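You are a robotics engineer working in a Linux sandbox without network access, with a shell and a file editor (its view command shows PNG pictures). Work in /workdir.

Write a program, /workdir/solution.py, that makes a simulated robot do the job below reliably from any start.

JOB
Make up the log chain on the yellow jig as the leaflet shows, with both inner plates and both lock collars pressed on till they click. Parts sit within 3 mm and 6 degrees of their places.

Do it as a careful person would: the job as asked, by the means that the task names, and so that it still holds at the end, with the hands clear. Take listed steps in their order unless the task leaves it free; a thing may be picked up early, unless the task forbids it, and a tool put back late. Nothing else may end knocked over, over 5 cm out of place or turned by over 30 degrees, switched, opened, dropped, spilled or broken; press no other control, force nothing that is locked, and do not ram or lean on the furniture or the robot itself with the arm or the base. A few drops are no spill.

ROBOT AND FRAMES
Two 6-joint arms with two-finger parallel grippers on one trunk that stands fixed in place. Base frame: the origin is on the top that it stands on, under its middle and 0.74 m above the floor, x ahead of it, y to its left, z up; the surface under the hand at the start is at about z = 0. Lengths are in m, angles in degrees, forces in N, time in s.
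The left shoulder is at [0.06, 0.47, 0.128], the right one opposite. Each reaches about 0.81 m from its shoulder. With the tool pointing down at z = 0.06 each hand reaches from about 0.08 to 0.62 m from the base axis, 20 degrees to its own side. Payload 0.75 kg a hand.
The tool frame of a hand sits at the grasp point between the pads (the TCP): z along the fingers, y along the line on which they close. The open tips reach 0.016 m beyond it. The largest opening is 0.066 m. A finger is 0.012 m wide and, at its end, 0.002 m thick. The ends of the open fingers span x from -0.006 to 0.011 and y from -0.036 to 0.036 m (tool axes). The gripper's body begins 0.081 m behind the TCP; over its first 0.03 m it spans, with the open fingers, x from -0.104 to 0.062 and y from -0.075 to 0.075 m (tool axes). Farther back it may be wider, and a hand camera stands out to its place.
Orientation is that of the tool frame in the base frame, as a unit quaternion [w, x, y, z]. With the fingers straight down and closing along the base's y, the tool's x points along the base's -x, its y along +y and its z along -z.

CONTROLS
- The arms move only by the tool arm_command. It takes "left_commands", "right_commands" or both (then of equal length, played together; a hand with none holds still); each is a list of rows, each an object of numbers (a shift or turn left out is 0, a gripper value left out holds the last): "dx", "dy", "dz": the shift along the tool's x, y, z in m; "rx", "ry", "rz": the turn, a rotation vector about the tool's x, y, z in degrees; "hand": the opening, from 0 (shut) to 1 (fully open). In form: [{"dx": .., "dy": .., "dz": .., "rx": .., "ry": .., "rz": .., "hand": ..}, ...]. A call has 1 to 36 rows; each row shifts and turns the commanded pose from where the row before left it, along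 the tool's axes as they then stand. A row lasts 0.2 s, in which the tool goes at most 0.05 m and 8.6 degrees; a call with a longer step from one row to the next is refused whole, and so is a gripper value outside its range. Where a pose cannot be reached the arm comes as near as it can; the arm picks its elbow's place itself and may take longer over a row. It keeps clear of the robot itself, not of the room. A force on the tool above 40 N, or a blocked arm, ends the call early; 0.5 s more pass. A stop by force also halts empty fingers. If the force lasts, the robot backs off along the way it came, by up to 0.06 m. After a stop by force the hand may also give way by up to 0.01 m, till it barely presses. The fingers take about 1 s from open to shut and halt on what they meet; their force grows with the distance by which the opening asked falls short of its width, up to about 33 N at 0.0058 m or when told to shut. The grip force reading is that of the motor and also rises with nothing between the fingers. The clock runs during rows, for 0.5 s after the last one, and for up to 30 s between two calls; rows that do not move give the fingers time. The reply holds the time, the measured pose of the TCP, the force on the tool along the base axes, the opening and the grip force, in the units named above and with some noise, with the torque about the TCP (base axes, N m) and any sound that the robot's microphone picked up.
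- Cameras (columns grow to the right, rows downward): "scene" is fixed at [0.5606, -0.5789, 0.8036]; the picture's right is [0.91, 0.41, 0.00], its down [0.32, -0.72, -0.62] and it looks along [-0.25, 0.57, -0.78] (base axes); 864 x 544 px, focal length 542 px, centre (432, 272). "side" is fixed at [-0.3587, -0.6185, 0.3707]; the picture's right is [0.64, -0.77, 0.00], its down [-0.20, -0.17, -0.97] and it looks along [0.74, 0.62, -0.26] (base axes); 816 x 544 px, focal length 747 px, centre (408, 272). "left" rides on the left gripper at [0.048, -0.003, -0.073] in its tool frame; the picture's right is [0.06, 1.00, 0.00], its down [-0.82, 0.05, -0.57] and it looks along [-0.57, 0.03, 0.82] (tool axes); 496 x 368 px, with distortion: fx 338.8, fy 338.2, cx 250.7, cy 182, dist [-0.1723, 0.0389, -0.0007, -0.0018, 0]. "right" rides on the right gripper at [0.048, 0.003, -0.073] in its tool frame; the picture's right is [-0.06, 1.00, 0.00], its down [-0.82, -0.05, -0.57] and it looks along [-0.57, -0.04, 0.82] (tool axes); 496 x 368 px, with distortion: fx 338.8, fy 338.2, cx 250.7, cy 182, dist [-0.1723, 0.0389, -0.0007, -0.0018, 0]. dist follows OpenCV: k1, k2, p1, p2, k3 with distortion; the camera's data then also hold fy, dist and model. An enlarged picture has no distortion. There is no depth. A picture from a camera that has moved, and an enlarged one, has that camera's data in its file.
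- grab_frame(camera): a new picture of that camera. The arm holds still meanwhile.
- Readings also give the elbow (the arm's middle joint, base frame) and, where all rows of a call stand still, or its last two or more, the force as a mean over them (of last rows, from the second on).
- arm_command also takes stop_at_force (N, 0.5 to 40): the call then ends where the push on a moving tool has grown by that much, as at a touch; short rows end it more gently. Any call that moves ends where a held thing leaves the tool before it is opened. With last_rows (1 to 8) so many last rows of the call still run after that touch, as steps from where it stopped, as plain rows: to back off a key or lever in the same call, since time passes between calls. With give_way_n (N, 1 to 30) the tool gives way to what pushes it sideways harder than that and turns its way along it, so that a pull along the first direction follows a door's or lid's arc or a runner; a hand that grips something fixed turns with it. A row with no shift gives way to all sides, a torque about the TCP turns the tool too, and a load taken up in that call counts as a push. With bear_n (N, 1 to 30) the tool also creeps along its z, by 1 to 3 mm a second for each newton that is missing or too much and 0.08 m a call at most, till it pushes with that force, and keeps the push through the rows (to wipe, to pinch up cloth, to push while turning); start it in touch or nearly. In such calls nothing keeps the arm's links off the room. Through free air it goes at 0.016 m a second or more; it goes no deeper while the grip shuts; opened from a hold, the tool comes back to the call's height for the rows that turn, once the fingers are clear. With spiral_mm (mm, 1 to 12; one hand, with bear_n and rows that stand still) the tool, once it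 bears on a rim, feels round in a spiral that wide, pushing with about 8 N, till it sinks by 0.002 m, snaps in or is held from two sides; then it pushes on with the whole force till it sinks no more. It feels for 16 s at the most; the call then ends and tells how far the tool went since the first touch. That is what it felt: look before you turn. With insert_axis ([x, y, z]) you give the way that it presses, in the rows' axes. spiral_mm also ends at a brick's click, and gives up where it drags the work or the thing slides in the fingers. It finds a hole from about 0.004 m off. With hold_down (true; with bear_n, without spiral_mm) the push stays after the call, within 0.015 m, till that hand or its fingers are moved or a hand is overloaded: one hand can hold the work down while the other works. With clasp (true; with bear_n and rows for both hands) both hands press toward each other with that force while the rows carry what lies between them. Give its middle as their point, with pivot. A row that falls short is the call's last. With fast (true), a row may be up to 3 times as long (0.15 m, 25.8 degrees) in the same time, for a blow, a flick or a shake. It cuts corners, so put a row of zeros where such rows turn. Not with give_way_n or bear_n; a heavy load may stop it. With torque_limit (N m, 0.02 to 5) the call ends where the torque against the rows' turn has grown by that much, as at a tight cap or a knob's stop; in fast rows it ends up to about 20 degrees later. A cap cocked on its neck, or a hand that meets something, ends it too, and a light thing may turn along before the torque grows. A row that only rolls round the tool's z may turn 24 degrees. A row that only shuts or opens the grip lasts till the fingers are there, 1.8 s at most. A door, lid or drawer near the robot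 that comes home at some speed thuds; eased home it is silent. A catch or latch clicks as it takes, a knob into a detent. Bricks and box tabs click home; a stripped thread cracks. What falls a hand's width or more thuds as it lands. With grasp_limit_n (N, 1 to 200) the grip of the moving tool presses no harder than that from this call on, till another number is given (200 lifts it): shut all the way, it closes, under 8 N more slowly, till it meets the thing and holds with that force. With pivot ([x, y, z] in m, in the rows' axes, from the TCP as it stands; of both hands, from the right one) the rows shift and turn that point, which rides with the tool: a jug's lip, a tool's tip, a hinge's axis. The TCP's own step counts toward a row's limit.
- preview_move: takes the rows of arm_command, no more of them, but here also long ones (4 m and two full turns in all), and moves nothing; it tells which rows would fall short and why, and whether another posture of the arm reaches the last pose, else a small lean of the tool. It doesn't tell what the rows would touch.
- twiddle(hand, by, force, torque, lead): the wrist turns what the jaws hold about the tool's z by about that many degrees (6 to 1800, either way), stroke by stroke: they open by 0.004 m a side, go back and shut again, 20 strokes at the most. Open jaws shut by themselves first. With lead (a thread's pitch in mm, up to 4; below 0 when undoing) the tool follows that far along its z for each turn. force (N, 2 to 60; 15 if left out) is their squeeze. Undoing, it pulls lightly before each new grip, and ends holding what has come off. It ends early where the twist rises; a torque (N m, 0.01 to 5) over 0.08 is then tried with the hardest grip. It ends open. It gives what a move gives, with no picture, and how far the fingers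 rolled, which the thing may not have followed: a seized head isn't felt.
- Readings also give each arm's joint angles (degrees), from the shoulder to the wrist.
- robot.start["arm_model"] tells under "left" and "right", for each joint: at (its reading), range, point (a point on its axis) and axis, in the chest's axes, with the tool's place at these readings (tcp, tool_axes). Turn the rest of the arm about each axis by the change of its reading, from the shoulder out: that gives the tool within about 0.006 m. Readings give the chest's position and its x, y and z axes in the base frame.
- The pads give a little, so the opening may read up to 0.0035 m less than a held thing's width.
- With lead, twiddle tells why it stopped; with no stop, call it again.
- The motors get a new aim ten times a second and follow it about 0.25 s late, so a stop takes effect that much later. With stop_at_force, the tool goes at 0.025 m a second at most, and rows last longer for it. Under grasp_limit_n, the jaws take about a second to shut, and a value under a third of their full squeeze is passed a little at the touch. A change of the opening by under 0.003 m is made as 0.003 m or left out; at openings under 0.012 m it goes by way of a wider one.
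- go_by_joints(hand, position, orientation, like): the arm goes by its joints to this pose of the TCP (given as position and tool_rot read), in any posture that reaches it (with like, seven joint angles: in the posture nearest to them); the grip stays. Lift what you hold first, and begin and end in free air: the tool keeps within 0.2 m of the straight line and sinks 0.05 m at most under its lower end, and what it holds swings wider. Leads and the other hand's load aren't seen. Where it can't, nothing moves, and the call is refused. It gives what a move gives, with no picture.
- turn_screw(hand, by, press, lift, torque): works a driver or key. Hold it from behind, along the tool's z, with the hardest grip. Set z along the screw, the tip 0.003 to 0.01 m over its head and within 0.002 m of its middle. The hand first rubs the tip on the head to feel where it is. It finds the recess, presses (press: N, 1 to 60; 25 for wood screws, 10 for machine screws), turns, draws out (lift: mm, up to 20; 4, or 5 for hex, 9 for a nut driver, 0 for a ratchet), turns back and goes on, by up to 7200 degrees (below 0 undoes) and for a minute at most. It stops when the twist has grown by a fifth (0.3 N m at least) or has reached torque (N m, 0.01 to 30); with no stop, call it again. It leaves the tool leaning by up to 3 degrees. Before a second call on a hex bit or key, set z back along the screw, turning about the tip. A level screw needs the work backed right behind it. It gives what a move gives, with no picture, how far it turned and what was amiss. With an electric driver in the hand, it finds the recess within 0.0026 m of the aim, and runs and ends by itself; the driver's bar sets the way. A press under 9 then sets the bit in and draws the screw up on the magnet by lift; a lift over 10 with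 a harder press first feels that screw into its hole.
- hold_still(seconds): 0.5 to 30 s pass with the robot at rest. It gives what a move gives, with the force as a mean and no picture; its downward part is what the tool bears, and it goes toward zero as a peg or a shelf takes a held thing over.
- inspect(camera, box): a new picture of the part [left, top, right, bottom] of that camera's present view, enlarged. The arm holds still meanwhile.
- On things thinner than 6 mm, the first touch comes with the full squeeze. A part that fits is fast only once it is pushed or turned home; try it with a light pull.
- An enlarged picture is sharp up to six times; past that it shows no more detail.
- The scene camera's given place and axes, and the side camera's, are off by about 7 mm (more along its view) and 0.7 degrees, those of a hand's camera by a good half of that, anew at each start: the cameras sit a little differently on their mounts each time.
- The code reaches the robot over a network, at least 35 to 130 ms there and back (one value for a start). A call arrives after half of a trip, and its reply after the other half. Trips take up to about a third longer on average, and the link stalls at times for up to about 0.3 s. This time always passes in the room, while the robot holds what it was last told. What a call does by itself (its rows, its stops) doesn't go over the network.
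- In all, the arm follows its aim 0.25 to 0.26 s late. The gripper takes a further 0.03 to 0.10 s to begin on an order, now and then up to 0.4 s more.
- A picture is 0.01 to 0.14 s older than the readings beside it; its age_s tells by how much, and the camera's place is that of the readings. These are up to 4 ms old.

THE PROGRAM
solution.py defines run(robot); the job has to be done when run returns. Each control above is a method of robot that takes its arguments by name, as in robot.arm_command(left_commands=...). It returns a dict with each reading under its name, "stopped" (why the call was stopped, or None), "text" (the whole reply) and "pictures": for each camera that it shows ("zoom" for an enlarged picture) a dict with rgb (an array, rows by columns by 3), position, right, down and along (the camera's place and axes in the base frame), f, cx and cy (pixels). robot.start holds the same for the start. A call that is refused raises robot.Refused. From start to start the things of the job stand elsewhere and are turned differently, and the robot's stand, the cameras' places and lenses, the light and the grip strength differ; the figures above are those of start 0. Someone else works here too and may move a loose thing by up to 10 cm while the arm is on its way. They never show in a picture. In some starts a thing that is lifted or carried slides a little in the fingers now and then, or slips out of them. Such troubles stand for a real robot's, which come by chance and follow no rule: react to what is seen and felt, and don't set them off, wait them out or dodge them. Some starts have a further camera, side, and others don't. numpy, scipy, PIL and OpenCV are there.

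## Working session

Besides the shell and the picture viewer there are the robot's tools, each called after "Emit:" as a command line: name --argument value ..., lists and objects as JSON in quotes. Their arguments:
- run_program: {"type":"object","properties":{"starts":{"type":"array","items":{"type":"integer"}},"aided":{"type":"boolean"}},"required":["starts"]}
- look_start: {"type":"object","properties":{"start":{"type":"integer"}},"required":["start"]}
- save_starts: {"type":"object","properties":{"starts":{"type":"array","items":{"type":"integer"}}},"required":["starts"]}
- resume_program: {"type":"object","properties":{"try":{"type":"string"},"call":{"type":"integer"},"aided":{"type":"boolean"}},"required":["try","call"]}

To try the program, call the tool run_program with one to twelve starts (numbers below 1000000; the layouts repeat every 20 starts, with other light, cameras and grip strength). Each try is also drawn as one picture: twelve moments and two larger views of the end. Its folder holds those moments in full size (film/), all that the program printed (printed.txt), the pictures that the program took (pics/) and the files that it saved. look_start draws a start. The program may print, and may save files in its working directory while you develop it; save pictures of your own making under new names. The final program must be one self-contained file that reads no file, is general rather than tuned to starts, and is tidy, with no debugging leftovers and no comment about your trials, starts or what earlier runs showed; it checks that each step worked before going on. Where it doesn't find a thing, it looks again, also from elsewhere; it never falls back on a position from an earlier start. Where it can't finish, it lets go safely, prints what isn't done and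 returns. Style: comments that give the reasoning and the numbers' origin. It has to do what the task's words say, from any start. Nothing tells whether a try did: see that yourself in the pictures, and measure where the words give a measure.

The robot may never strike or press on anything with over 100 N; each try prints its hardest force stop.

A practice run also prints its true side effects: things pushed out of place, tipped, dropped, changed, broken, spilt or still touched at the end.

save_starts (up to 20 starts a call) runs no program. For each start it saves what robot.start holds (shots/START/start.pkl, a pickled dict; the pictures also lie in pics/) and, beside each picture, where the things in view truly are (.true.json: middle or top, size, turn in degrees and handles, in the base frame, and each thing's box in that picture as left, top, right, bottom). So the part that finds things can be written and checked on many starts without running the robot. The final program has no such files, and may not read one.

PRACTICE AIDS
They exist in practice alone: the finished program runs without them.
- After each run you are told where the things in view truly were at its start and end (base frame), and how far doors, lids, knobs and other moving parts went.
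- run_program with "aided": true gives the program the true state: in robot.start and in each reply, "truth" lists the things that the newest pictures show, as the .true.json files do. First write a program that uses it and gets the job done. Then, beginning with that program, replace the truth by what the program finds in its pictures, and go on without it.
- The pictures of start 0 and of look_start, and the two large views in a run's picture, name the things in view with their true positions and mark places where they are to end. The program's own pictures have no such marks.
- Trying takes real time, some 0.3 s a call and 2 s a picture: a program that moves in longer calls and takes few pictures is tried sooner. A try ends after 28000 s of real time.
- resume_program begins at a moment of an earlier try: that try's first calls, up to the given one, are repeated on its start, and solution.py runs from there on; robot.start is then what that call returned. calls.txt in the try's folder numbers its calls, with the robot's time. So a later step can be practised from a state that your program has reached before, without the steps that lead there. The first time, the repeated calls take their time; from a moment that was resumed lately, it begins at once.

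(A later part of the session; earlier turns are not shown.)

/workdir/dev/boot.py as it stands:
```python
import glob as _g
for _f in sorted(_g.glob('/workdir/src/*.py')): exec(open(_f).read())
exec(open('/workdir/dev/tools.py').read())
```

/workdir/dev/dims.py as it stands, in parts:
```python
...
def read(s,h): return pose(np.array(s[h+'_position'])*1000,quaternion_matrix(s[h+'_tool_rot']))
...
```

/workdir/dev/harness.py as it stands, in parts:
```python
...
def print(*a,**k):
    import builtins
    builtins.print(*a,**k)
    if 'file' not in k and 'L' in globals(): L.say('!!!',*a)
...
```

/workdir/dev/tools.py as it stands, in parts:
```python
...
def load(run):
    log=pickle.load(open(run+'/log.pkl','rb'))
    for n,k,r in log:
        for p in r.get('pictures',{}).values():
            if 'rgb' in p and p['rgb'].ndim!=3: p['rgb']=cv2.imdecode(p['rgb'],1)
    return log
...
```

View /workdir/tmp/a.png

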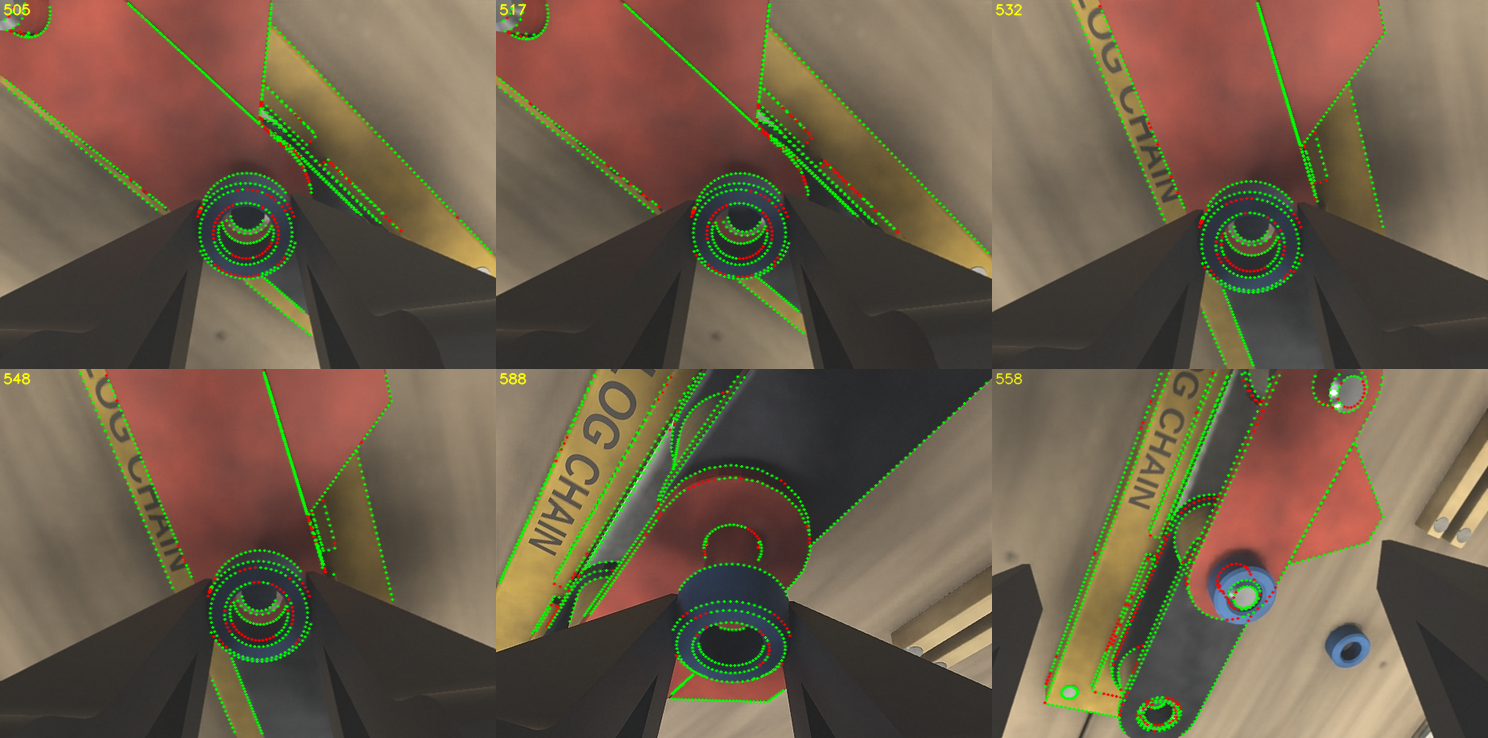

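```bash
cd /workdir; for f in runs/01[6789]_start*/trace.txt; do case $f in *019_start22*) continue;; esac; echo "$f: $(grep '!!!' $f | grep -v -e 'real ' -e 'chain is made' | sed 's/^[0-9]* [0-9]*s !!! //; s/[0-9]\+/N/g' | cut -c1-60 | sort | uniq -c | tr -s ' ' | tr '\n' ';')"; done; grep -h '##' runs/01[6789]_start*/trace.txt | sed 's/^[0-9]* [0-9]*s *//' | cut -c1-80 | sort | uniq -c | sort -rn | head
```

```text
runs/016_start0/trace.txt:  2 setback it can't be held over its place; 2 setback it stops N mm over its seat;
runs/016_start1/trace.txt:  1 setback it stops N mm over its seat; 3 setback stopped in row N (left hand): the force on the tool ;
runs/016_start2/trace.txt:  1 setback it isn't between the fingers; 1 setback the pin link isn't where it was;
runs/016_start6/trace.txt:  3 setback a pose was out of reach; 1 setback there is no free way;
runs/017_start0/trace.txt:  1 bush link: it stops N mm short; 5 lock collar: stopped in row N (right hand): the force on the;
runs/017_start1/trace.txt:  1 inner plate: it hasn't gone home; 3 inner plate: it isn't where it was; 1 inner plate: stopped in row N (left hand): the held thing le; 1 inner plate: stopped in row N (right hand): the held thing l; 1 pin link: it isn't between the fingers;
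runs/017_start2/trace.txt:  5 lock collar: stopped in row N (right hand): the force on the; 2 shim: the fingers closed to N mm; 1 spur plate: it isn't where it was;
runs/017_start6/trace.txt:  1 bush link: it stops N mm short; 1 inner plate: it isn't between the fingers; 1 lock collar: it stops N mm short; 4 lock collar: stopped in row N (right hand): the force on the; 1 pin link: it stops N mm short; 1 roller: it isn't between the fingers;
runs/018_start10/trace.txt:  2 bush link: it stops N mm short; 1 shim: it isn't between the fingers;
runs/018_start11/trace.txt:  1 Giving up: it isn't where it was. Not done: shim, spur plate; 1 roller: it isn't between the fingers; 1 shim: it isn't between the fingers; 11 shim: it isn't where it was;
runs/018_start14/trace.txt:  1 inner plate: it isn't where it was; 2 inner plate: stopped in row N (left hand): the held thing le; 1 inner plate: stopped in row N (right hand): the held thing l;
runs/018_start15/trace.txt:  1 bush link: it stops N mm short; 1 lock collar: it stops N mm short; 1 roller: stopped in row N (left hand): the held thing left th; 1 spur plate: it hasn't gone home;
runs/018_start17/trace.txt:  2 bush link: it stops N mm short; 1 bush link: stopped in row N (left hand): the held thing left; 1 roller: it isn't between the fingers; 1 shim: it isn't in its place; 1 shim: no grip is free; 1 spur plate: it isn't in its place; 1 spur plate: stopped in row N (left hand): the held thing lef; 6 spur plate: the fingers landed on something, N mm too high;
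runs/018_start18/trace.txt:  1 shim: stopped in row N (right hand): the held thing left the;
runs/018_start19/trace.txt:  1 Giving up: it isn't where it was. Not done: inner plate, shi; 1 bush link: a pose was out of reach; 4 bush link: it stops N mm short; 11 inner plate: it isn't where it was; 1 inner plate: stopped in row N (left hand): the force on the ; 1 inner plate: the fingers closed to N mm;
runs/018_start3/trace.txt:  1 Giving up: it isn't where it was. Not done: inner plate, shi; 3 inner plate: it doesn't click; 1 inner plate: it has to be put on anew; 7 inner plate: it isn't where it was; 1 inner plate: stopped in row N (left hand): the held thing le; 1 inner plate: stopped in row N (right hand): the held thing l; 1 pin link: it hasn't gone home;
runs/018_start4/trace.txt:  2 bush link: it stops N mm short; 1 pin link: it isn't between the fingers;
runs/018_start5/trace.txt:  1 Giving up: it isn't where it was. Not done: inner plate, shi; 2 inner plate: it doesn't click; 1 inner plate: it has to be put on anew; 8 inner plate: it isn't where it was; 1 inner plate: stopped in row N (left hand): the force on the ;
runs/018_start7/trace.txt:  1 bush link: it isn't where it was; 1 inner plate: it isn't where it was; 1 roller: it isn't where it was; 1 shim: stopped in row N (left hand): the held thing left the ;
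runs/018_start8/trace.txt:  1 Giving up: no spur plate is to be seen. Not done: spur plate; 1 pin link: it hasn't gone home; 1 roller: it isn't between the fingers; 3 spur plate: no spur plate is to be seen; 1 spur plate: stopped in row N (right hand): the held thing le;
runs/019_start20/trace.txt:  1 bush link: stopped in row N (left hand): the held thing left; 1 roller: it isn't between the fingers;
runs/019_start21/trace.txt:  1 bush link: it isn't between the fingers; 3 lock collar: it stops N mm short;
runs/019_start23/trace.txt:  9 bush link: it stops N mm short;
runs/019_start26/trace.txt: 
runs/019_start28/trace.txt:  1 pin link: it isn't between the fingers;
runs/019_start29/trace.txt: 
runs/019_start31/trace.txt: 
runs/019_start32/trace.txt:  1 roller: it isn't between the fingers;
runs/019_start33/trace.txt:  1 inner plate: stopped in row N (left hand): the held thing le;
runs/019_start36/trace.txt:  1 bush link: it isn't between the fingers;
runs/019_start39/trace.txt:  2 inner plate: stopped in row N (right hand): the force on the; 9 inner plate: the fingers landed on something, N mm too high;
     88 ## None ['heard: snap']
      8 ## stopped in row 1 (right hand): the force on the tool passed its limit at 40 N
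      6 ## stopped in row 6 (left hand): the held thing left the tool; the commanded pos
      4 ## stopped in row 1 (right hand): the force on the tool passed its limit at 41 N
      3 ## None ['heard: pop']
      2 ## stopped in row 8 (right hand): the force on the tool passed its limit at 48 N
      2 ## stopped in row 7 (left hand): the held thing left the tool; the commanded pos
      2 ## stopped in row 6 (right hand): the held thing left the tool; the commanded po
      2 ## stopped in row 5 (right hand): the held thing left the tool; the commanded po
      2 ## stopped in row 4 (left hand): the held thing left the tool; the commanded pos
```

```bash
cd /workdir; cat src/b_vision.py
```

```text
class Shape:
    """A rigid thing in its own frame: convex solids with upright round holes
    (to tell what hides what) and the edges that a picture shows of it."""

    def __init__(self):
        self.solids, self.tubes = [], []
        self.points, self.tangents = np.empty((0, 3)), np.empty((0, 3))
        self.corners = np.empty((0, 3))

    def solid(self, corners, holes=()):
        planes = np.unique(ConvexHull(corners).equations.round(4), axis=0)
        middle = corners.mean(axis=0)
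        self.solids.append((planes, holes, corners, middle, np.linalg.norm(corners - middle, axis=1).max()))
        self.corners = np.vstack([self.corners, corners])
        self.reach = np.linalg.norm(self.corners, axis=1).max()
        return self

    def edge(self, line):
        """Sample a polyline about every mm; short ones more densely."""
        line = np.asarray(line, float)
        steps = np.diff(line, axis=0)
        run = np.r_[0, np.cumsum(np.linalg.norm(steps, axis=1))]
        count = max(round(run[-1]), min(48, round(3 * run[-1])))
        at = (np.arange(count) + 0.5) / count * run[-1]
        i = np.searchsorted(run, at) - 1
        self.points = np.vstack([self.points, line[i] + unit(steps[i]) * (at - run[i])[:, None]])
        self.tangents = np.vstack([self.tangents, unit(steps[i])])
        return self

    def loop(self, outline, z):
        return self.edge(raised(np.vstack([outline, outline[:1]]), z))

    def slab(self, outline, bottom, top, holes=()):
        self.solid(np.vstack([raised(outline, bottom), raised(outline, top)]), holes)
        for z in (bottom, top):
            self.loop(outline, z)
            for x, y, radius in holes:
                self.loop(circle(x, y, radius), z)
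        return self

    def turned(self, x, radius, bottom, top, bevel, foot_bevel=0, bore=0, bore_bevel=0):
        """A pin or ring round the upright line through (x, 0)."""
        rims = [(radius, bottom + foot_bevel), (radius, top - bevel), (radius - bevel, top)]
        self.solid(np.vstack([raised(circle(x, 0, r, 20), z) for r, z in rims]), [(x, 0, bore)] if bore else ())
        if bore:
            rims += [(bore + bore_bevel, top), (bore, top - bore_bevel), (bore, bottom + bore_bevel)]
        for r, z in rims:
            self.loop(circle(x, 0, r), z)
        self.tubes.append((x, radius, bottom + foot_bevel, top - bevel))
        return self

    def cloud(self):
        """Points over the shape, for judging clearance: corners, edges and the flanks of round pieces."""
        flanks = [raised(circle(x, 0, radius, 8), z) for x, radius, bottom, top in self.tubes
                  for z in np.arange(bottom, top, 6)]
        points = np.vstack([self.corners, self.points, *flanks])
        return points[np.unique((points // 3).astype(int), axis=0, return_index=True)[1]]

    def edges_from(self, eye):
        """Edge points and tangents, with the flanks of round pieces as seen from the eye."""
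        points, tangents = [self.points], [self.tangents]
        for x, radius, bottom, top in self.tubes:
            away = eye[:2] - (x, 0)
            spread = math.acos(min(1, radius / max(np.linalg.norm(away), 1e-6)))
            heights = np.linspace(bottom, top, 26)[1:-1] if top - bottom > 5 else np.empty(0)
            for angle in (heading(away) - spread, heading(away) + spread):
                points.append(np.outer(heights, Z) + (x + radius * math.cos(angle), radius * math.sin(angle), 0))
                tangents.append(np.tile(Z, (len(heights), 1)))
        return np.vstack(points), np.vstack(tangents)

    def hides(self, points, eye, margin=-0.08):
        """Which of the lines from the points to the eye pass through the shape.
        The solids are taken a hair smaller, so that none hides its own edges."""
        hidden = np.zeros(len(points), bool)
        rays = eye - points
        for planes, holes, _, middle, radius in self.solids:
            share = np.clip(np.sum((middle - points) * rays, axis=1) / np.sum(rays * rays, axis=1), 0, 1)
            near = np.flatnonzero(~hidden & (np.linalg.norm(points + share[:, None] * rays - middle, axis=1)
                                             < radius + max(margin, 0)))
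            if not len(near):
                continue
            height = points[near] @ planes[:, :3].T + planes[:, 3] - margin
            slope = rays[near] @ planes[:, :3].T
            slope[np.abs(slope) < 1e-9] = 1e-9
            crossing = -height / slope
            enter = np.maximum(np.where(slope < 0, crossing, 0).max(axis=1), 0)
            leave = np.minimum(np.where(slope > 0, crossing, 1).min(axis=1), 1)
            hit = enter < leave
            for x, y, bore in holes:
                ends = [np.linalg.norm(points[near, :2] + t[:, None] * rays[near, :2] - (x, y), axis=1)
                        for t in (enter, leave)]
                hit &= np.maximum(*ends) > bore - margin
            hidden[near[hit]] = True
        return hidden


def circle(x, y, radius, sides=48):
    angles = np.arange(sides) * 2 * math.pi / sides
    return np.c_[x + radius * np.cos(angles), y + radius * np.sin(angles)]


def rectangle(x0, x1, y0, y1):
    return np.array([[x0, y0], [x1, y0], [x1, y1], [x0, y1]], float)


def stadium(half_pitch, radius, sides=10):
    angles = np.linspace(-math.pi / 2, math.pi / 2, sides + 1)
    end = np.c_[half_pitch + radius * np.cos(angles), radius * np.sin(angles)]
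    return np.vstack([end, -end])


def raised(outline, z):
    return np.c_[outline, np.full(len(outline), float(z))]


def sureness(shift, degrees):
    """The information matrix of a pose with these standard deviations."""
    return np.diag(1 / np.r_[np.ones(3) * shift, np.ones(3) * degrees * DEG] ** 2)


def level_sureness(shift, degrees):
    """The same for a thing that can only slide and turn on what it lies on."""
    return sureness([shift, shift, 0.01], [0.01, 0.01, degrees])


class Body:
    """A shape at a pose."""

    def __init__(self, shape, at):
        self.shape, self.pose = shape, at

    def hides(self, points, eye, **how):
        back = inverse(self.pose)
        return self.shape.hides(carry(back, points), carry(back, eye), **how)

    def may_hide(self, other, eye):
        """Whether the balls round the two bodies overlap as seen from the eye."""
        rays = [body.pose[:3, 3] - eye for body in (self, other)]
        spread = sum(math.asin(min(1, body.shape.reach / np.linalg.norm(ray))) for body, ray in zip((self, other), rays))
        return spread > 90 * DEG or unit(rays[0]) @ unit(rays[1]) > math.cos(spread)

    def placed(self, points):
        return carry(self.pose, points)

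    def distance(self, points, enough):
        """How far the nearest of the points is from the body (a little too low near its corners)."""
        local = carry(inverse(self.pose), points)
        return min((planes[:, :3] @ local.T + planes[:, 3:]).max(axis=0).min(initial=enough)
                   for planes, *_ in self.shape.solids)


class Room:
    """The bodies that a hand has to keep clear of."""

    def __init__(self, bodies):
        self.cloud = np.vstack([np.empty((0, 3)), *(body.placed(body.shape.cloud) for body in bodies)])
        self.planes, boxes = [], []
        for body in bodies:
            for planes, _, corners, *_ in body.shape.solids:
                self.planes.append(planes @ inverse(body.pose))
                boxes.append([body.placed(corners).min(axis=0), body.placed(corners).max(axis=0)])
        self.boxes = np.reshape(boxes, (-1, 2, 3))

    def clearance(self, bodies, enough=20, floor=0.0):
        """What doesn't rise above the floor is left out: the fingertips may come down on that."""
        least = enough
        for body in bodies:
            points = body.placed(body.shape.cloud)
            low, high = points.min(axis=0) - max(least, 1), points.max(axis=0) + max(least, 1)
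            low[2] = max(low[2], floor + 1.2)
            near = np.all((self.boxes[:, 0] < high) & (self.boxes[:, 1] > low), axis=1)
            for planes in itertools.compress(self.planes, near):
                least = min(least, (planes[:, :3] @ points.T + planes[:, 3:]).max(axis=0).min())
            if near.any():
                least = body.distance(self.cloud[np.all((self.cloud < high) & (self.cloud > low), axis=1)], least)
        return least


def lowest(bodies):
    return min(body.placed(body.shape.corners)[:, 2].min() for body in bodies)


class View:
    """An undistorted picture and the pose of its camera (x right, y down, z along)."""

    def __init__(self, picture, at, table=None):
        self.rgb, self.pose = picture["rgb"], at
        self.table = table                   # the table's colour in this camera
        # Pixel centres lie at half numbers in the camera's data, at whole ones in the array.
        self.f, self.centre = picture["f"], np.array([picture["cx"], picture["cy"]]) - 0.5
        self.size = np.array(self.rgb.shape[1::-1])
        smooth = cv2.GaussianBlur(self.rgb.astype(np.float32), (0, 0), 0.7)
        self.gx = cv2.Sobel(smooth, cv2.CV_32F, 1, 0, scale=1 / 8)
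        self.gy = cv2.Sobel(smooth, cv2.CV_32F, 0, 1, scale=1 / 8)
        # Most of a picture is flat, so the median gradient measures its grain.
        self.grain = max(float(np.median(np.linalg.norm(self.gx[::3, ::3], axis=2))), 0.5)
        self.blinds = []                     # bodies that only hide: the fingers
        self.claimed = np.zeros(self.rgb.shape[:2], np.float32)      # edges that are accounted for
        self.blurred = {}

    @property
    def eye(self):
        return self.pose[:3, 3]

    def project(self, points):
        local = carry(inverse(self.pose), points)
        return local[..., :2] / np.maximum(local[..., 2:], 1) * self.f + self.centre

    def rays(self, pixels):
        flat = (np.asarray(pixels, float) - self.centre) / self.f
        return np.concatenate([flat, np.ones_like(flat[..., :1])], axis=-1) @ self.pose[:3, :3].T

    def on_level(self, pixels, z):
        rays = self.rays(pixels)
        return self.eye + rays * ((z - self.pose[2, 3]) / rays[..., 2:])

    def from_above(self, corner, size, z, step=1.0):
        """The picture laid on a level: an array indexed [x, y] from that corner on,
        and which of it the camera sees past the fingers."""
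        first = carry(inverse(self.pose), [*corner, z])
        local = (first + step * np.arange(size[0])[:, None, None] * self.pose[0, :3]).astype(np.float32) \
            + (step * np.arange(size[1])[:, None] * self.pose[1, :3]).astype(np.float32)
        pixels = local[..., :2] / np.maximum(local[..., 2:], 1) * np.float32(self.f) + self.centre.astype(np.float32)
        free = np.ones(self.rgb.shape[:2], np.uint8)
        for blind in self.blinds:
            for _, _, corners, *_ in blind.shape.solids:
                outline = cv2.convexHull(self.project(blind.placed(corners)).astype(np.int32))
                cv2.polylines(cv2.fillConvexPoly(free, outline, 0), [outline], True, 0, 5)
        if step not in self.blurred:
            fineness = step * self.f / np.linalg.norm(self.eye - self.on_level(self.centre, 0))
            self.blurred[step] = cv2.GaussianBlur(self.rgb, (0, 0), max(0.6, 0.5 * fineness)).astype(np.float32)
        return (cv2.remap(self.blurred[step], pixels, None, cv2.INTER_LINEAR, borderMode=cv2.BORDER_REPLICATE),
                cv2.remap(free, pixels, None, cv2.INTER_NEAREST) > 0)

    def footprint(self, area, margin=0):
        """The rectangle of an area that a hand's camera sees, without the far and slanting part."""
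        corners = self.on_level(np.array([[0, 0], [1, 0], [1, 0.7], [0, 0.7]]) * self.size, 0)[:, :2]
        return np.clip([corners.min(axis=0) - margin, corners.max(axis=0) + margin], *area)

    def table_colour(self, area):
        image, seen = self.from_above(area[0], ((area[1] - area[0]) / 5).astype(int), 0, 5)
        return np.median(image[seen], axis=0)

    def holds(self, pixels, border=3):
        return np.all((pixels > border) & (pixels < self.size - 1 - border), axis=-1)

    def visible_edges(self, body, scene, spacing=5):
        """Points of the body's edges that the camera can see, about so many pixels
        apart: in the body's frame, in the picture, their normals there, and what
        share they are of those that it would see with nothing in the way."""
        eye = self.eye
        own_eye = carry(inverse(body.pose), eye)
        points, tangents = body.shape.edges_from(own_eye)
        every = max(1, round(spacing * np.linalg.norm(own_eye) / self.f))
        points, tangents = points[::every], tangents[::every]
        facing = ~body.shape.hides(points, own_eye)
        world = body.placed(points)
        pixels = self.project(world)
        seen = np.flatnonzero(facing & self.holds(pixels))
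        for other in scene:
            if other is not body and other.may_hide(body, eye):
                seen = seen[~other.hides(world[seen], eye)]
        for blind in self.blinds:
            seen = seen[~blind.hides(world[seen], eye, margin=0.6)]
        along = unit(self.project(carry(body.pose, points[seen] + 0.1 * tangents[seen])) - pixels[seen])
        return points[seen], pixels[seen], along[:, ::-1] * (1, -1), len(seen) / max(facing.sum(), 1)

    def contrast(self, pixels, normals, reach):
        """How steeply the colour changes across an edge, in units of the grain,
        at each half pixel along its normal."""
        offsets = np.arange(-2 * reach, 2 * reach + 1) / 2
        along = normals[:, ::-1] * (-1, 1)
        line = pixels[:, None] + offsets[:, None] * normals[:, None]
        gx = gy = 0
        for shift in (-2, 0, 2):
            where = (line + shift * along[:, None]).astype(np.float32)
            gx = gx + cv2.remap(self.gx, where, None, cv2.INTER_CUBIC) / 3
            gy = gy + cv2.remap(self.gy, where, None, cv2.INTER_CUBIC) / 3
        across, lengthwise = (np.linalg.norm(gx * d[:, None, :1] + gy * d[:, None, 1:], axis=2)
                              for d in (normals, along))
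        return offsets, across / self.grain, lengthwise / self.grain

    def edge_candidates(self, pixels, normals, reach):
        """For each point the four likeliest edges along its normal: offset and weight."""
        offsets, across, lengthwise = self.contrast(pixels, normals, reach)
        before, peak, after = across[:, :-2], across[:, 1:-1], across[:, 2:]
        found = (peak > before) & (peak >= after)
        where = offsets[1:-1] + 0.25 * (after - before) / np.maximum(2 * peak - before - after, 1e-6) * found
        # An edge counts half at 2.5 grains, and less if it runs across the model's.
        strength = np.maximum(peak - 1.5 * lengthwise[:, 1:-1], 0) * found
        weight = strength ** 3 / (strength ** 3 + 2.5 ** 3)
        best = np.argsort(-weight * np.exp(-(where / reach) ** 2), axis=1)[:, :4]
        return np.take_along_axis(where, best, 1), np.take_along_axis(weight, best, 1)

    def support(self, body, scene):
        """The share of the body's visible edges that the picture shows, and the share that is visible."""
        _, pixels, normals, visible = self.visible_edges(body, scene)
        if len(pixels) < 8:
            return 0.0, 0.0
        where, weight = self.edge_candidates(pixels, normals, 3)
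        hits = np.max(weight * np.exp(-0.5 * (where / 0.9) ** 2), axis=1)
        claimed = self.claimed[tuple(np.round(pixels).astype(int).T[::-1])]
        hits *= claimed == 0
        # The four directions count about alike, so long straight sides can't outvote the rest.
        directions = np.round(np.arctan2(*normals.T) / (45 * DEG)).astype(int) % 4
        counts = np.bincount(directions, np.where(claimed, claimed, 1), 4) + len(hits) / 100
        return float(np.average(np.bincount(directions, hits, 4) / counts, weights=counts ** 0.3)), visible

    def claim(self, body, scene, weight=1.0):
        """Put the body's edges down to it. They speak for nothing else, and against it with this weight."""
        for x, y in np.round(self.visible_edges(body, scene, 1)[1]).astype(int).tolist():
            cv2.circle(self.claimed, (x, y), 2, weight, -1)

    def tinted(self, rgb, tint):
        """Which of these colours have the tint: ranges of red over green and of green
        over blue, as logarithms and taken against the table, which undoes the colour cast."""
        chroma = -np.diff(np.log(rgb + 8.0) - np.log(self.table + 8.0))
        return np.all((chroma > np.array(tint)[:, 0]) & (chroma < np.array(tint)[:, 1]), axis=-1) | (rgb[..., 1] > 245)

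    def colours(self, points):
        return cv2.remap(self.rgb, self.project(points).astype(np.float32)[None], None, cv2.INTER_LINEAR)[0]


def fit(views, scene, free, used=None, reaches=(8, 3)):
    """Move what is free until the edges of the bodies in `used` (default: the
    scene) lie on the pictures'. `free` maps a body, or a view for its camera,
    to the information matrix of its present pose. Returns the information
    that the pictures alone gave, six rows for each of `free` in turn."""
    start = {thing: thing.pose.copy() for thing in free}
    columns = {thing: slice(6 * i, 6 * i + 6) for i, thing in enumerate(free)}
    prior = block_diag(*free.values())
    gained = np.zeros_like(prior)
    for reach in reaches:
        found = []
        for view, body in itertools.product(views, scene if used is None else used):
            points, pixels, normals, _ = view.visible_edges(body, scene)
            if not len(points):
                continue
            to_camera = inverse(view.pose) @ body.pose
            local = carry(to_camera, points)
            pull = np.c_[normals, -np.sum(normals * local[:, :2], axis=1) / local[:, 2]] * view.f / local[:, 2:]
            slope = np.zeros((len(points), len(prior)))
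            if view in free:
                slope[:, columns[view]] = -np.c_[pull, np.cross(local, pull)]
            if body in free:
                own = pull @ to_camera[:3, :3]
                slope[:, columns[body]] = np.c_[own, np.cross(points, own)]
            found.append((slope, *view.edge_candidates(pixels, normals, reach)))
        if not found:
            break
        slope, where, weight = map(np.vstack, zip(*found))
        drift = np.concatenate([six(inverse(start[thing]) @ thing.pose) for thing in free])
        step = np.zeros(len(prior))
        # Each point is shared out among its candidates, ever more narrowly.
        for width in np.geomspace(reach / 2, max(0.6, reach / 8), 12):
            share = weight * np.exp(-0.5 * ((where - (slope @ step)[:, None]) / width) ** 2)
            share /= share.sum(axis=1, keepdims=True) + 0.25
            # Neighbouring points err together, so each counts as good to twice the width.
            share /= (2 * width) ** 2
            gained = slope.T @ (slope * share.sum(axis=1)[:, None])
            step = np.linalg.solve(gained + prior, slope.T @ np.sum(share * where, axis=1) - prior @ drift)
        for thing in free:
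            thing.pose = thing.pose @ pose(step[columns[thing]][:3], step[columns[thing]][3:])
    return gained


class Sweep:
    """A search for shapes over a rectangle of the table, on a grid of the given step."""

    def __init__(self, view, area, step, margin):
        self.view, self.step, self.margin = view, step, math.ceil(margin / step)
        self.corner = area[0]
        self.size = np.ceil((area[1] - area[0]) / step).astype(int) + 1
        self.middle = np.r_[area.mean(axis=0), 0]
        self.fields = {}

    def field(self, z):
        """The picture's edges laid on a level, as complex numbers of at most unit size
        at twice their normal's angle: those along a model's edge add up, others cancel."""
        if z not in self.fields:
            image, seen = self.view.from_above(self.corner - self.margin * self.step,
                                               self.size + 2 * self.margin, z, self.step)
            slopes = cv2.Sobel(image, cv2.CV_32F, 0, 1) + 1j * cv2.Sobel(image, cv2.CV_32F, 1, 0)
            field = np.einsum("ijk,ijk->ij", slopes, slopes)
            # An edge counts half where it is three times as steep as the wood's usual grain.
            usual = np.median(np.abs(field[seen][::3])) if seen.any() else 0
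            self.fields[z] = (field / (np.abs(field) + 9 * usual + 10) * seen).astype(np.complex64)
        return self.fields[z]

    def match(self, kind, stance):
        """At each place of the grid, the share of the kind's edges that the picture shows."""
        shape = kind.shape
        eye = self.view.eye - self.middle
        points, tangents = shape.edges_from(carry(inverse(stance), eye))
        every = max(1, len(points) // 100)
        points, tangents = points[::every], tangents[::every]
        seen = ~shape.hides(points, carry(inverse(stance), eye))
        points, tangents = carry(stance, points[seen]), tangents[seen] @ stance[:3, :3].T
        # Points slide along their line of sight on to a few levels.
        rays = (eye - points) / (eye - points)[:, 2:]
        levels = np.round(points[:, 2] / (4 * self.step)) * 4 * self.step
        cells = np.round((points + rays * (levels - points[:, 2])[:, None])[:, :2] / self.step).astype(int)
        along = unit((tangents - rays * tangents[:, 2:])[:, :2])
        weights = -(along @ (1, -1j)).astype(np.complex64) ** 2
        total = np.zeros(self.size, np.complex64)
        # With their mean taken off, the wood's parallel lines score nothing; nor would a rail's.
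        weights -= weights.mean() * bool(kind.holds)
        for z, (i, j), weight in zip(levels, np.clip(cells + self.margin, 0, 2 * self.margin), weights):
            total += self.field(z)[i:i + self.size[0], j:j + self.size[1]] * weight
        return total.real / len(points)

    def candidates(self, kind, stances, count, jig):
        """The poses of the best matches that lie apart. Only over the jig can a thing lie higher than on it."""
        scores, which = np.zeros(self.size, np.float32), np.zeros(self.size, int)
        cells = self.corner + self.step * np.stack(np.indices(self.size), axis=-1)
        over_jig = np.all(np.abs((cells - jig.pose[:2, 3]) @ jig.pose[:2, :2]) < jig.shape.corners[:, :2].max(axis=0) + 10, axis=-1)
        for i, stance in enumerate(stances):
            match = self.match(kind, stance) * (over_jig | (lowest([Body(kind.shape, stance)]) < 14))
            which[match > scores] = i
            scores = np.maximum(scores, match)
        if kind.tint:
            image, _ = self.view.from_above(self.corner, self.size, 8, self.step)
            near = cv2.blur(self.view.tinted(image, kind.tint).astype(np.float32), (int(2 * kind.radius / self.step),) * 2)
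            scores *= np.minimum(near / 0.12, 1)
        for _ in range(count):
            i, j = np.unravel_index(scores.argmax(), scores.shape)
            if scores[i, j] < 0.2:
                return
            yield pose([*cells[i, j], 0]) @ stances[which[i, j]]
            scores[max(i - 5, 0):i + 6, max(j - 5, 0):j + 6] = 0
```

```bash
cd /workdir; grep -n -e '!!!' -e '##' runs/019_start22/trace.txt | cut -c1-170 | tail -32; cat > tmp/t22c.py <<'E'
exec(open('/workdir/dev/boot.py').read())
log=load('runs/019_start22')
n0=0
for i,(n,k,r) in enumerate(log):
    if 'out of reach' in r.get('text','') or n=='go_by_joints':
        n0+=1
        if n0<14: print(i,n,k if n=='go_by_joints' else len(list(k.values())[0]),r.get('left_joint angles'),r.get('left_position'),[l for l in r['text'].split('\n') if not l.startswith(('left_','right_','clock','chest','left joints','right joints','hardest','stops so'))])
E
python3 tmp/t22c.py; tail -30 runs/019_start22/calls.txt | cut -c1-260
```

```text
98:196 430s !!! bush link: it can't be held over its place
129:236 527s !!! bush link: it can't be held over its place
160:276 624s !!! bush link: it can't be held over its place
230:362 826s !!! bush link: it can't be held over its place
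261:402 923s !!! bush link: it can't be held over its place
292:442 1020s !!! bush link: it can't be held over its place
323:482 1117s !!! bush link: it can't be held over its place
354:522 1214s !!! bush link: it can't be held over its place
371:542 1257s !!! bush link: the fingers closed to 0 mm
382:556 1284s !!! bush link: the fingers closed to 0 mm
393:570 1317s !!! bush link: the fingers closed to 0 mm
404:584 1343s !!! bush link: the fingers closed to 0 mm
444:636 1446s !!! roller: the fingers closed to 0 mm
484:690 1587s !!! roller: it can't be held over its place
501:710 1632s !!! roller: the fingers closed to 0 mm
506:717 1643s !!! roller: a pose was out of reach
507:717 1643s !!! roller: a pose was out of reach
508:717 1643s !!! roller: a pose was out of reach
509:717 1643s !!! roller: a pose was out of reach
510:717 1643s !!! roller: a pose was out of reach
511:717 1643s !!! roller: a pose was out of reach
512:717 1643s !!! roller: a pose was out of reach
513:717 1643s !!! roller: a pose was out of reach
514:717 1643s !!! roller: a pose was out of reach
515:717 1643s !!! Giving up: a pose was out of reach. Not done: roller, inner plate, shim, spur plate, lock collar.
516:717 1643s !!! left hand: a pose was out of reach
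517:717 1643s !!! left hand: a pose was out of reach
518:717 1643s !!! left hand: a pose was out of reach
519:717 1643s !!! right hand: a pose was out of reach
520:717 1643s !!! right hand: a pose was out of reach
521:717 1643s !!! right hand: a pose was out of reach
522:717 1643s !!! real 2968 cpu 118
1 go_by_joints {'hand': 'left', 'position': [0.34565515734459634, 0.06606425044322818, 0.23537432212271142], 'like': [54.7, 31.8, 0.0, 44.7, 0.1, 104.9, 54.4], 'orientation': [0.0016022778462884736, 0.0025279973635753358, 0.9999899490777764, -0.0033382148611258242]} [54.7, 31.8, 0.0, 44.7, 0.0, 104.8, 54.4] [0.3465, 0.0652, 0.2217] []
3 go_by_joints {'hand': 'right', 'position': [0.3366046042297256, -0.24673218880491257, 0.2331709694169782], 'like': [38.9, -0.2, 0.0, 91.0, 0.1, 90.3, 38.6], 'orientation': [0.002781004895808152, -0.002473729593483137, 0.9999892753644393, 0.002756053296246486]} [0.2, -16.3, 0.0, 111.1, -0.1, 85.2, 0.1] [0.3321, 0.4695, 0.2076] []
106 go_by_joints {'hand': 'left', 'position': [0.15568339208148899, 0.2686538889513731, 0.12043977579571097], 'like': [63.2, -22.2, 0.0, 134.3, 1.7, 67.9, 37.7], 'orientation': [0.004259744664151395, -0.21501455288110327, -0.9764704044862, 0.016004555204459328]} [63.2, -22.2, 0.0, 134.3, 1.6, 67.8, 37.6] [0.1548, 0.271, 0.1157] ['the left upper arm leant on something, up to 7 N']
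716 arm_command 10 [55.9, 60.0, 0.0, 18.7, -0.2, 103.2, 7.5] [0.3845, -0.007, 0.0854] ['left hand out of reach, approached as far as the arm can: row 1 (row 1: the arm is stretched; short by 0.003 m and 0.0 degrees)']
717 go_by_joints {'hand': 'left', 'position': [0.3857776549060617, -0.008914232371354141, 0.10297006242753394], 'like': [55.9, 60.0, 0.0, 18.7, -0.2, 103.2, 7.5], 'orientation': [0.0017677040527324184, 0.4088371845610566, 0.9126044307204502, 0.0014780974167743295]} [55.9, 60.4, 0.0, 19.2, -0.2, 102.9, 7.4] [0.3842, -0.0072, 0.0787] []
688 1583.3 s arm_command
689 1586.9 s arm_command
690 1587.0 s inspect
691 1588.9 s arm_command
692 1597.7 s arm_command
693 1599.9 s arm_command
694 1602.1 s arm_command
695 1604.1 s arm_command
696 1606.1 s arm_command
697 1607.7 s arm_command
698 1610.8 s arm_command
699 1610.9 s inspect
700 1613.2 s arm_command
701 1615.4 s arm_command
702 1617.6 s arm_command
703 1619.8 s arm_command
704 1619.9 s inspect
705 1622.1 s arm_command
706 1624.3 s arm_command
707 1626.5 s arm_command
708 1628.6 s arm_command
709 1630.0 s arm_command
710 1631.6 s arm_command
711 1634.2 s arm_command
712 1636.0 s arm_command
713 1636.1 s inspect
714 1640.2 s arm_command
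715 1640.3 s inspect
716 1642.5 s arm_command
717 1643.4 s go_by_joints
```

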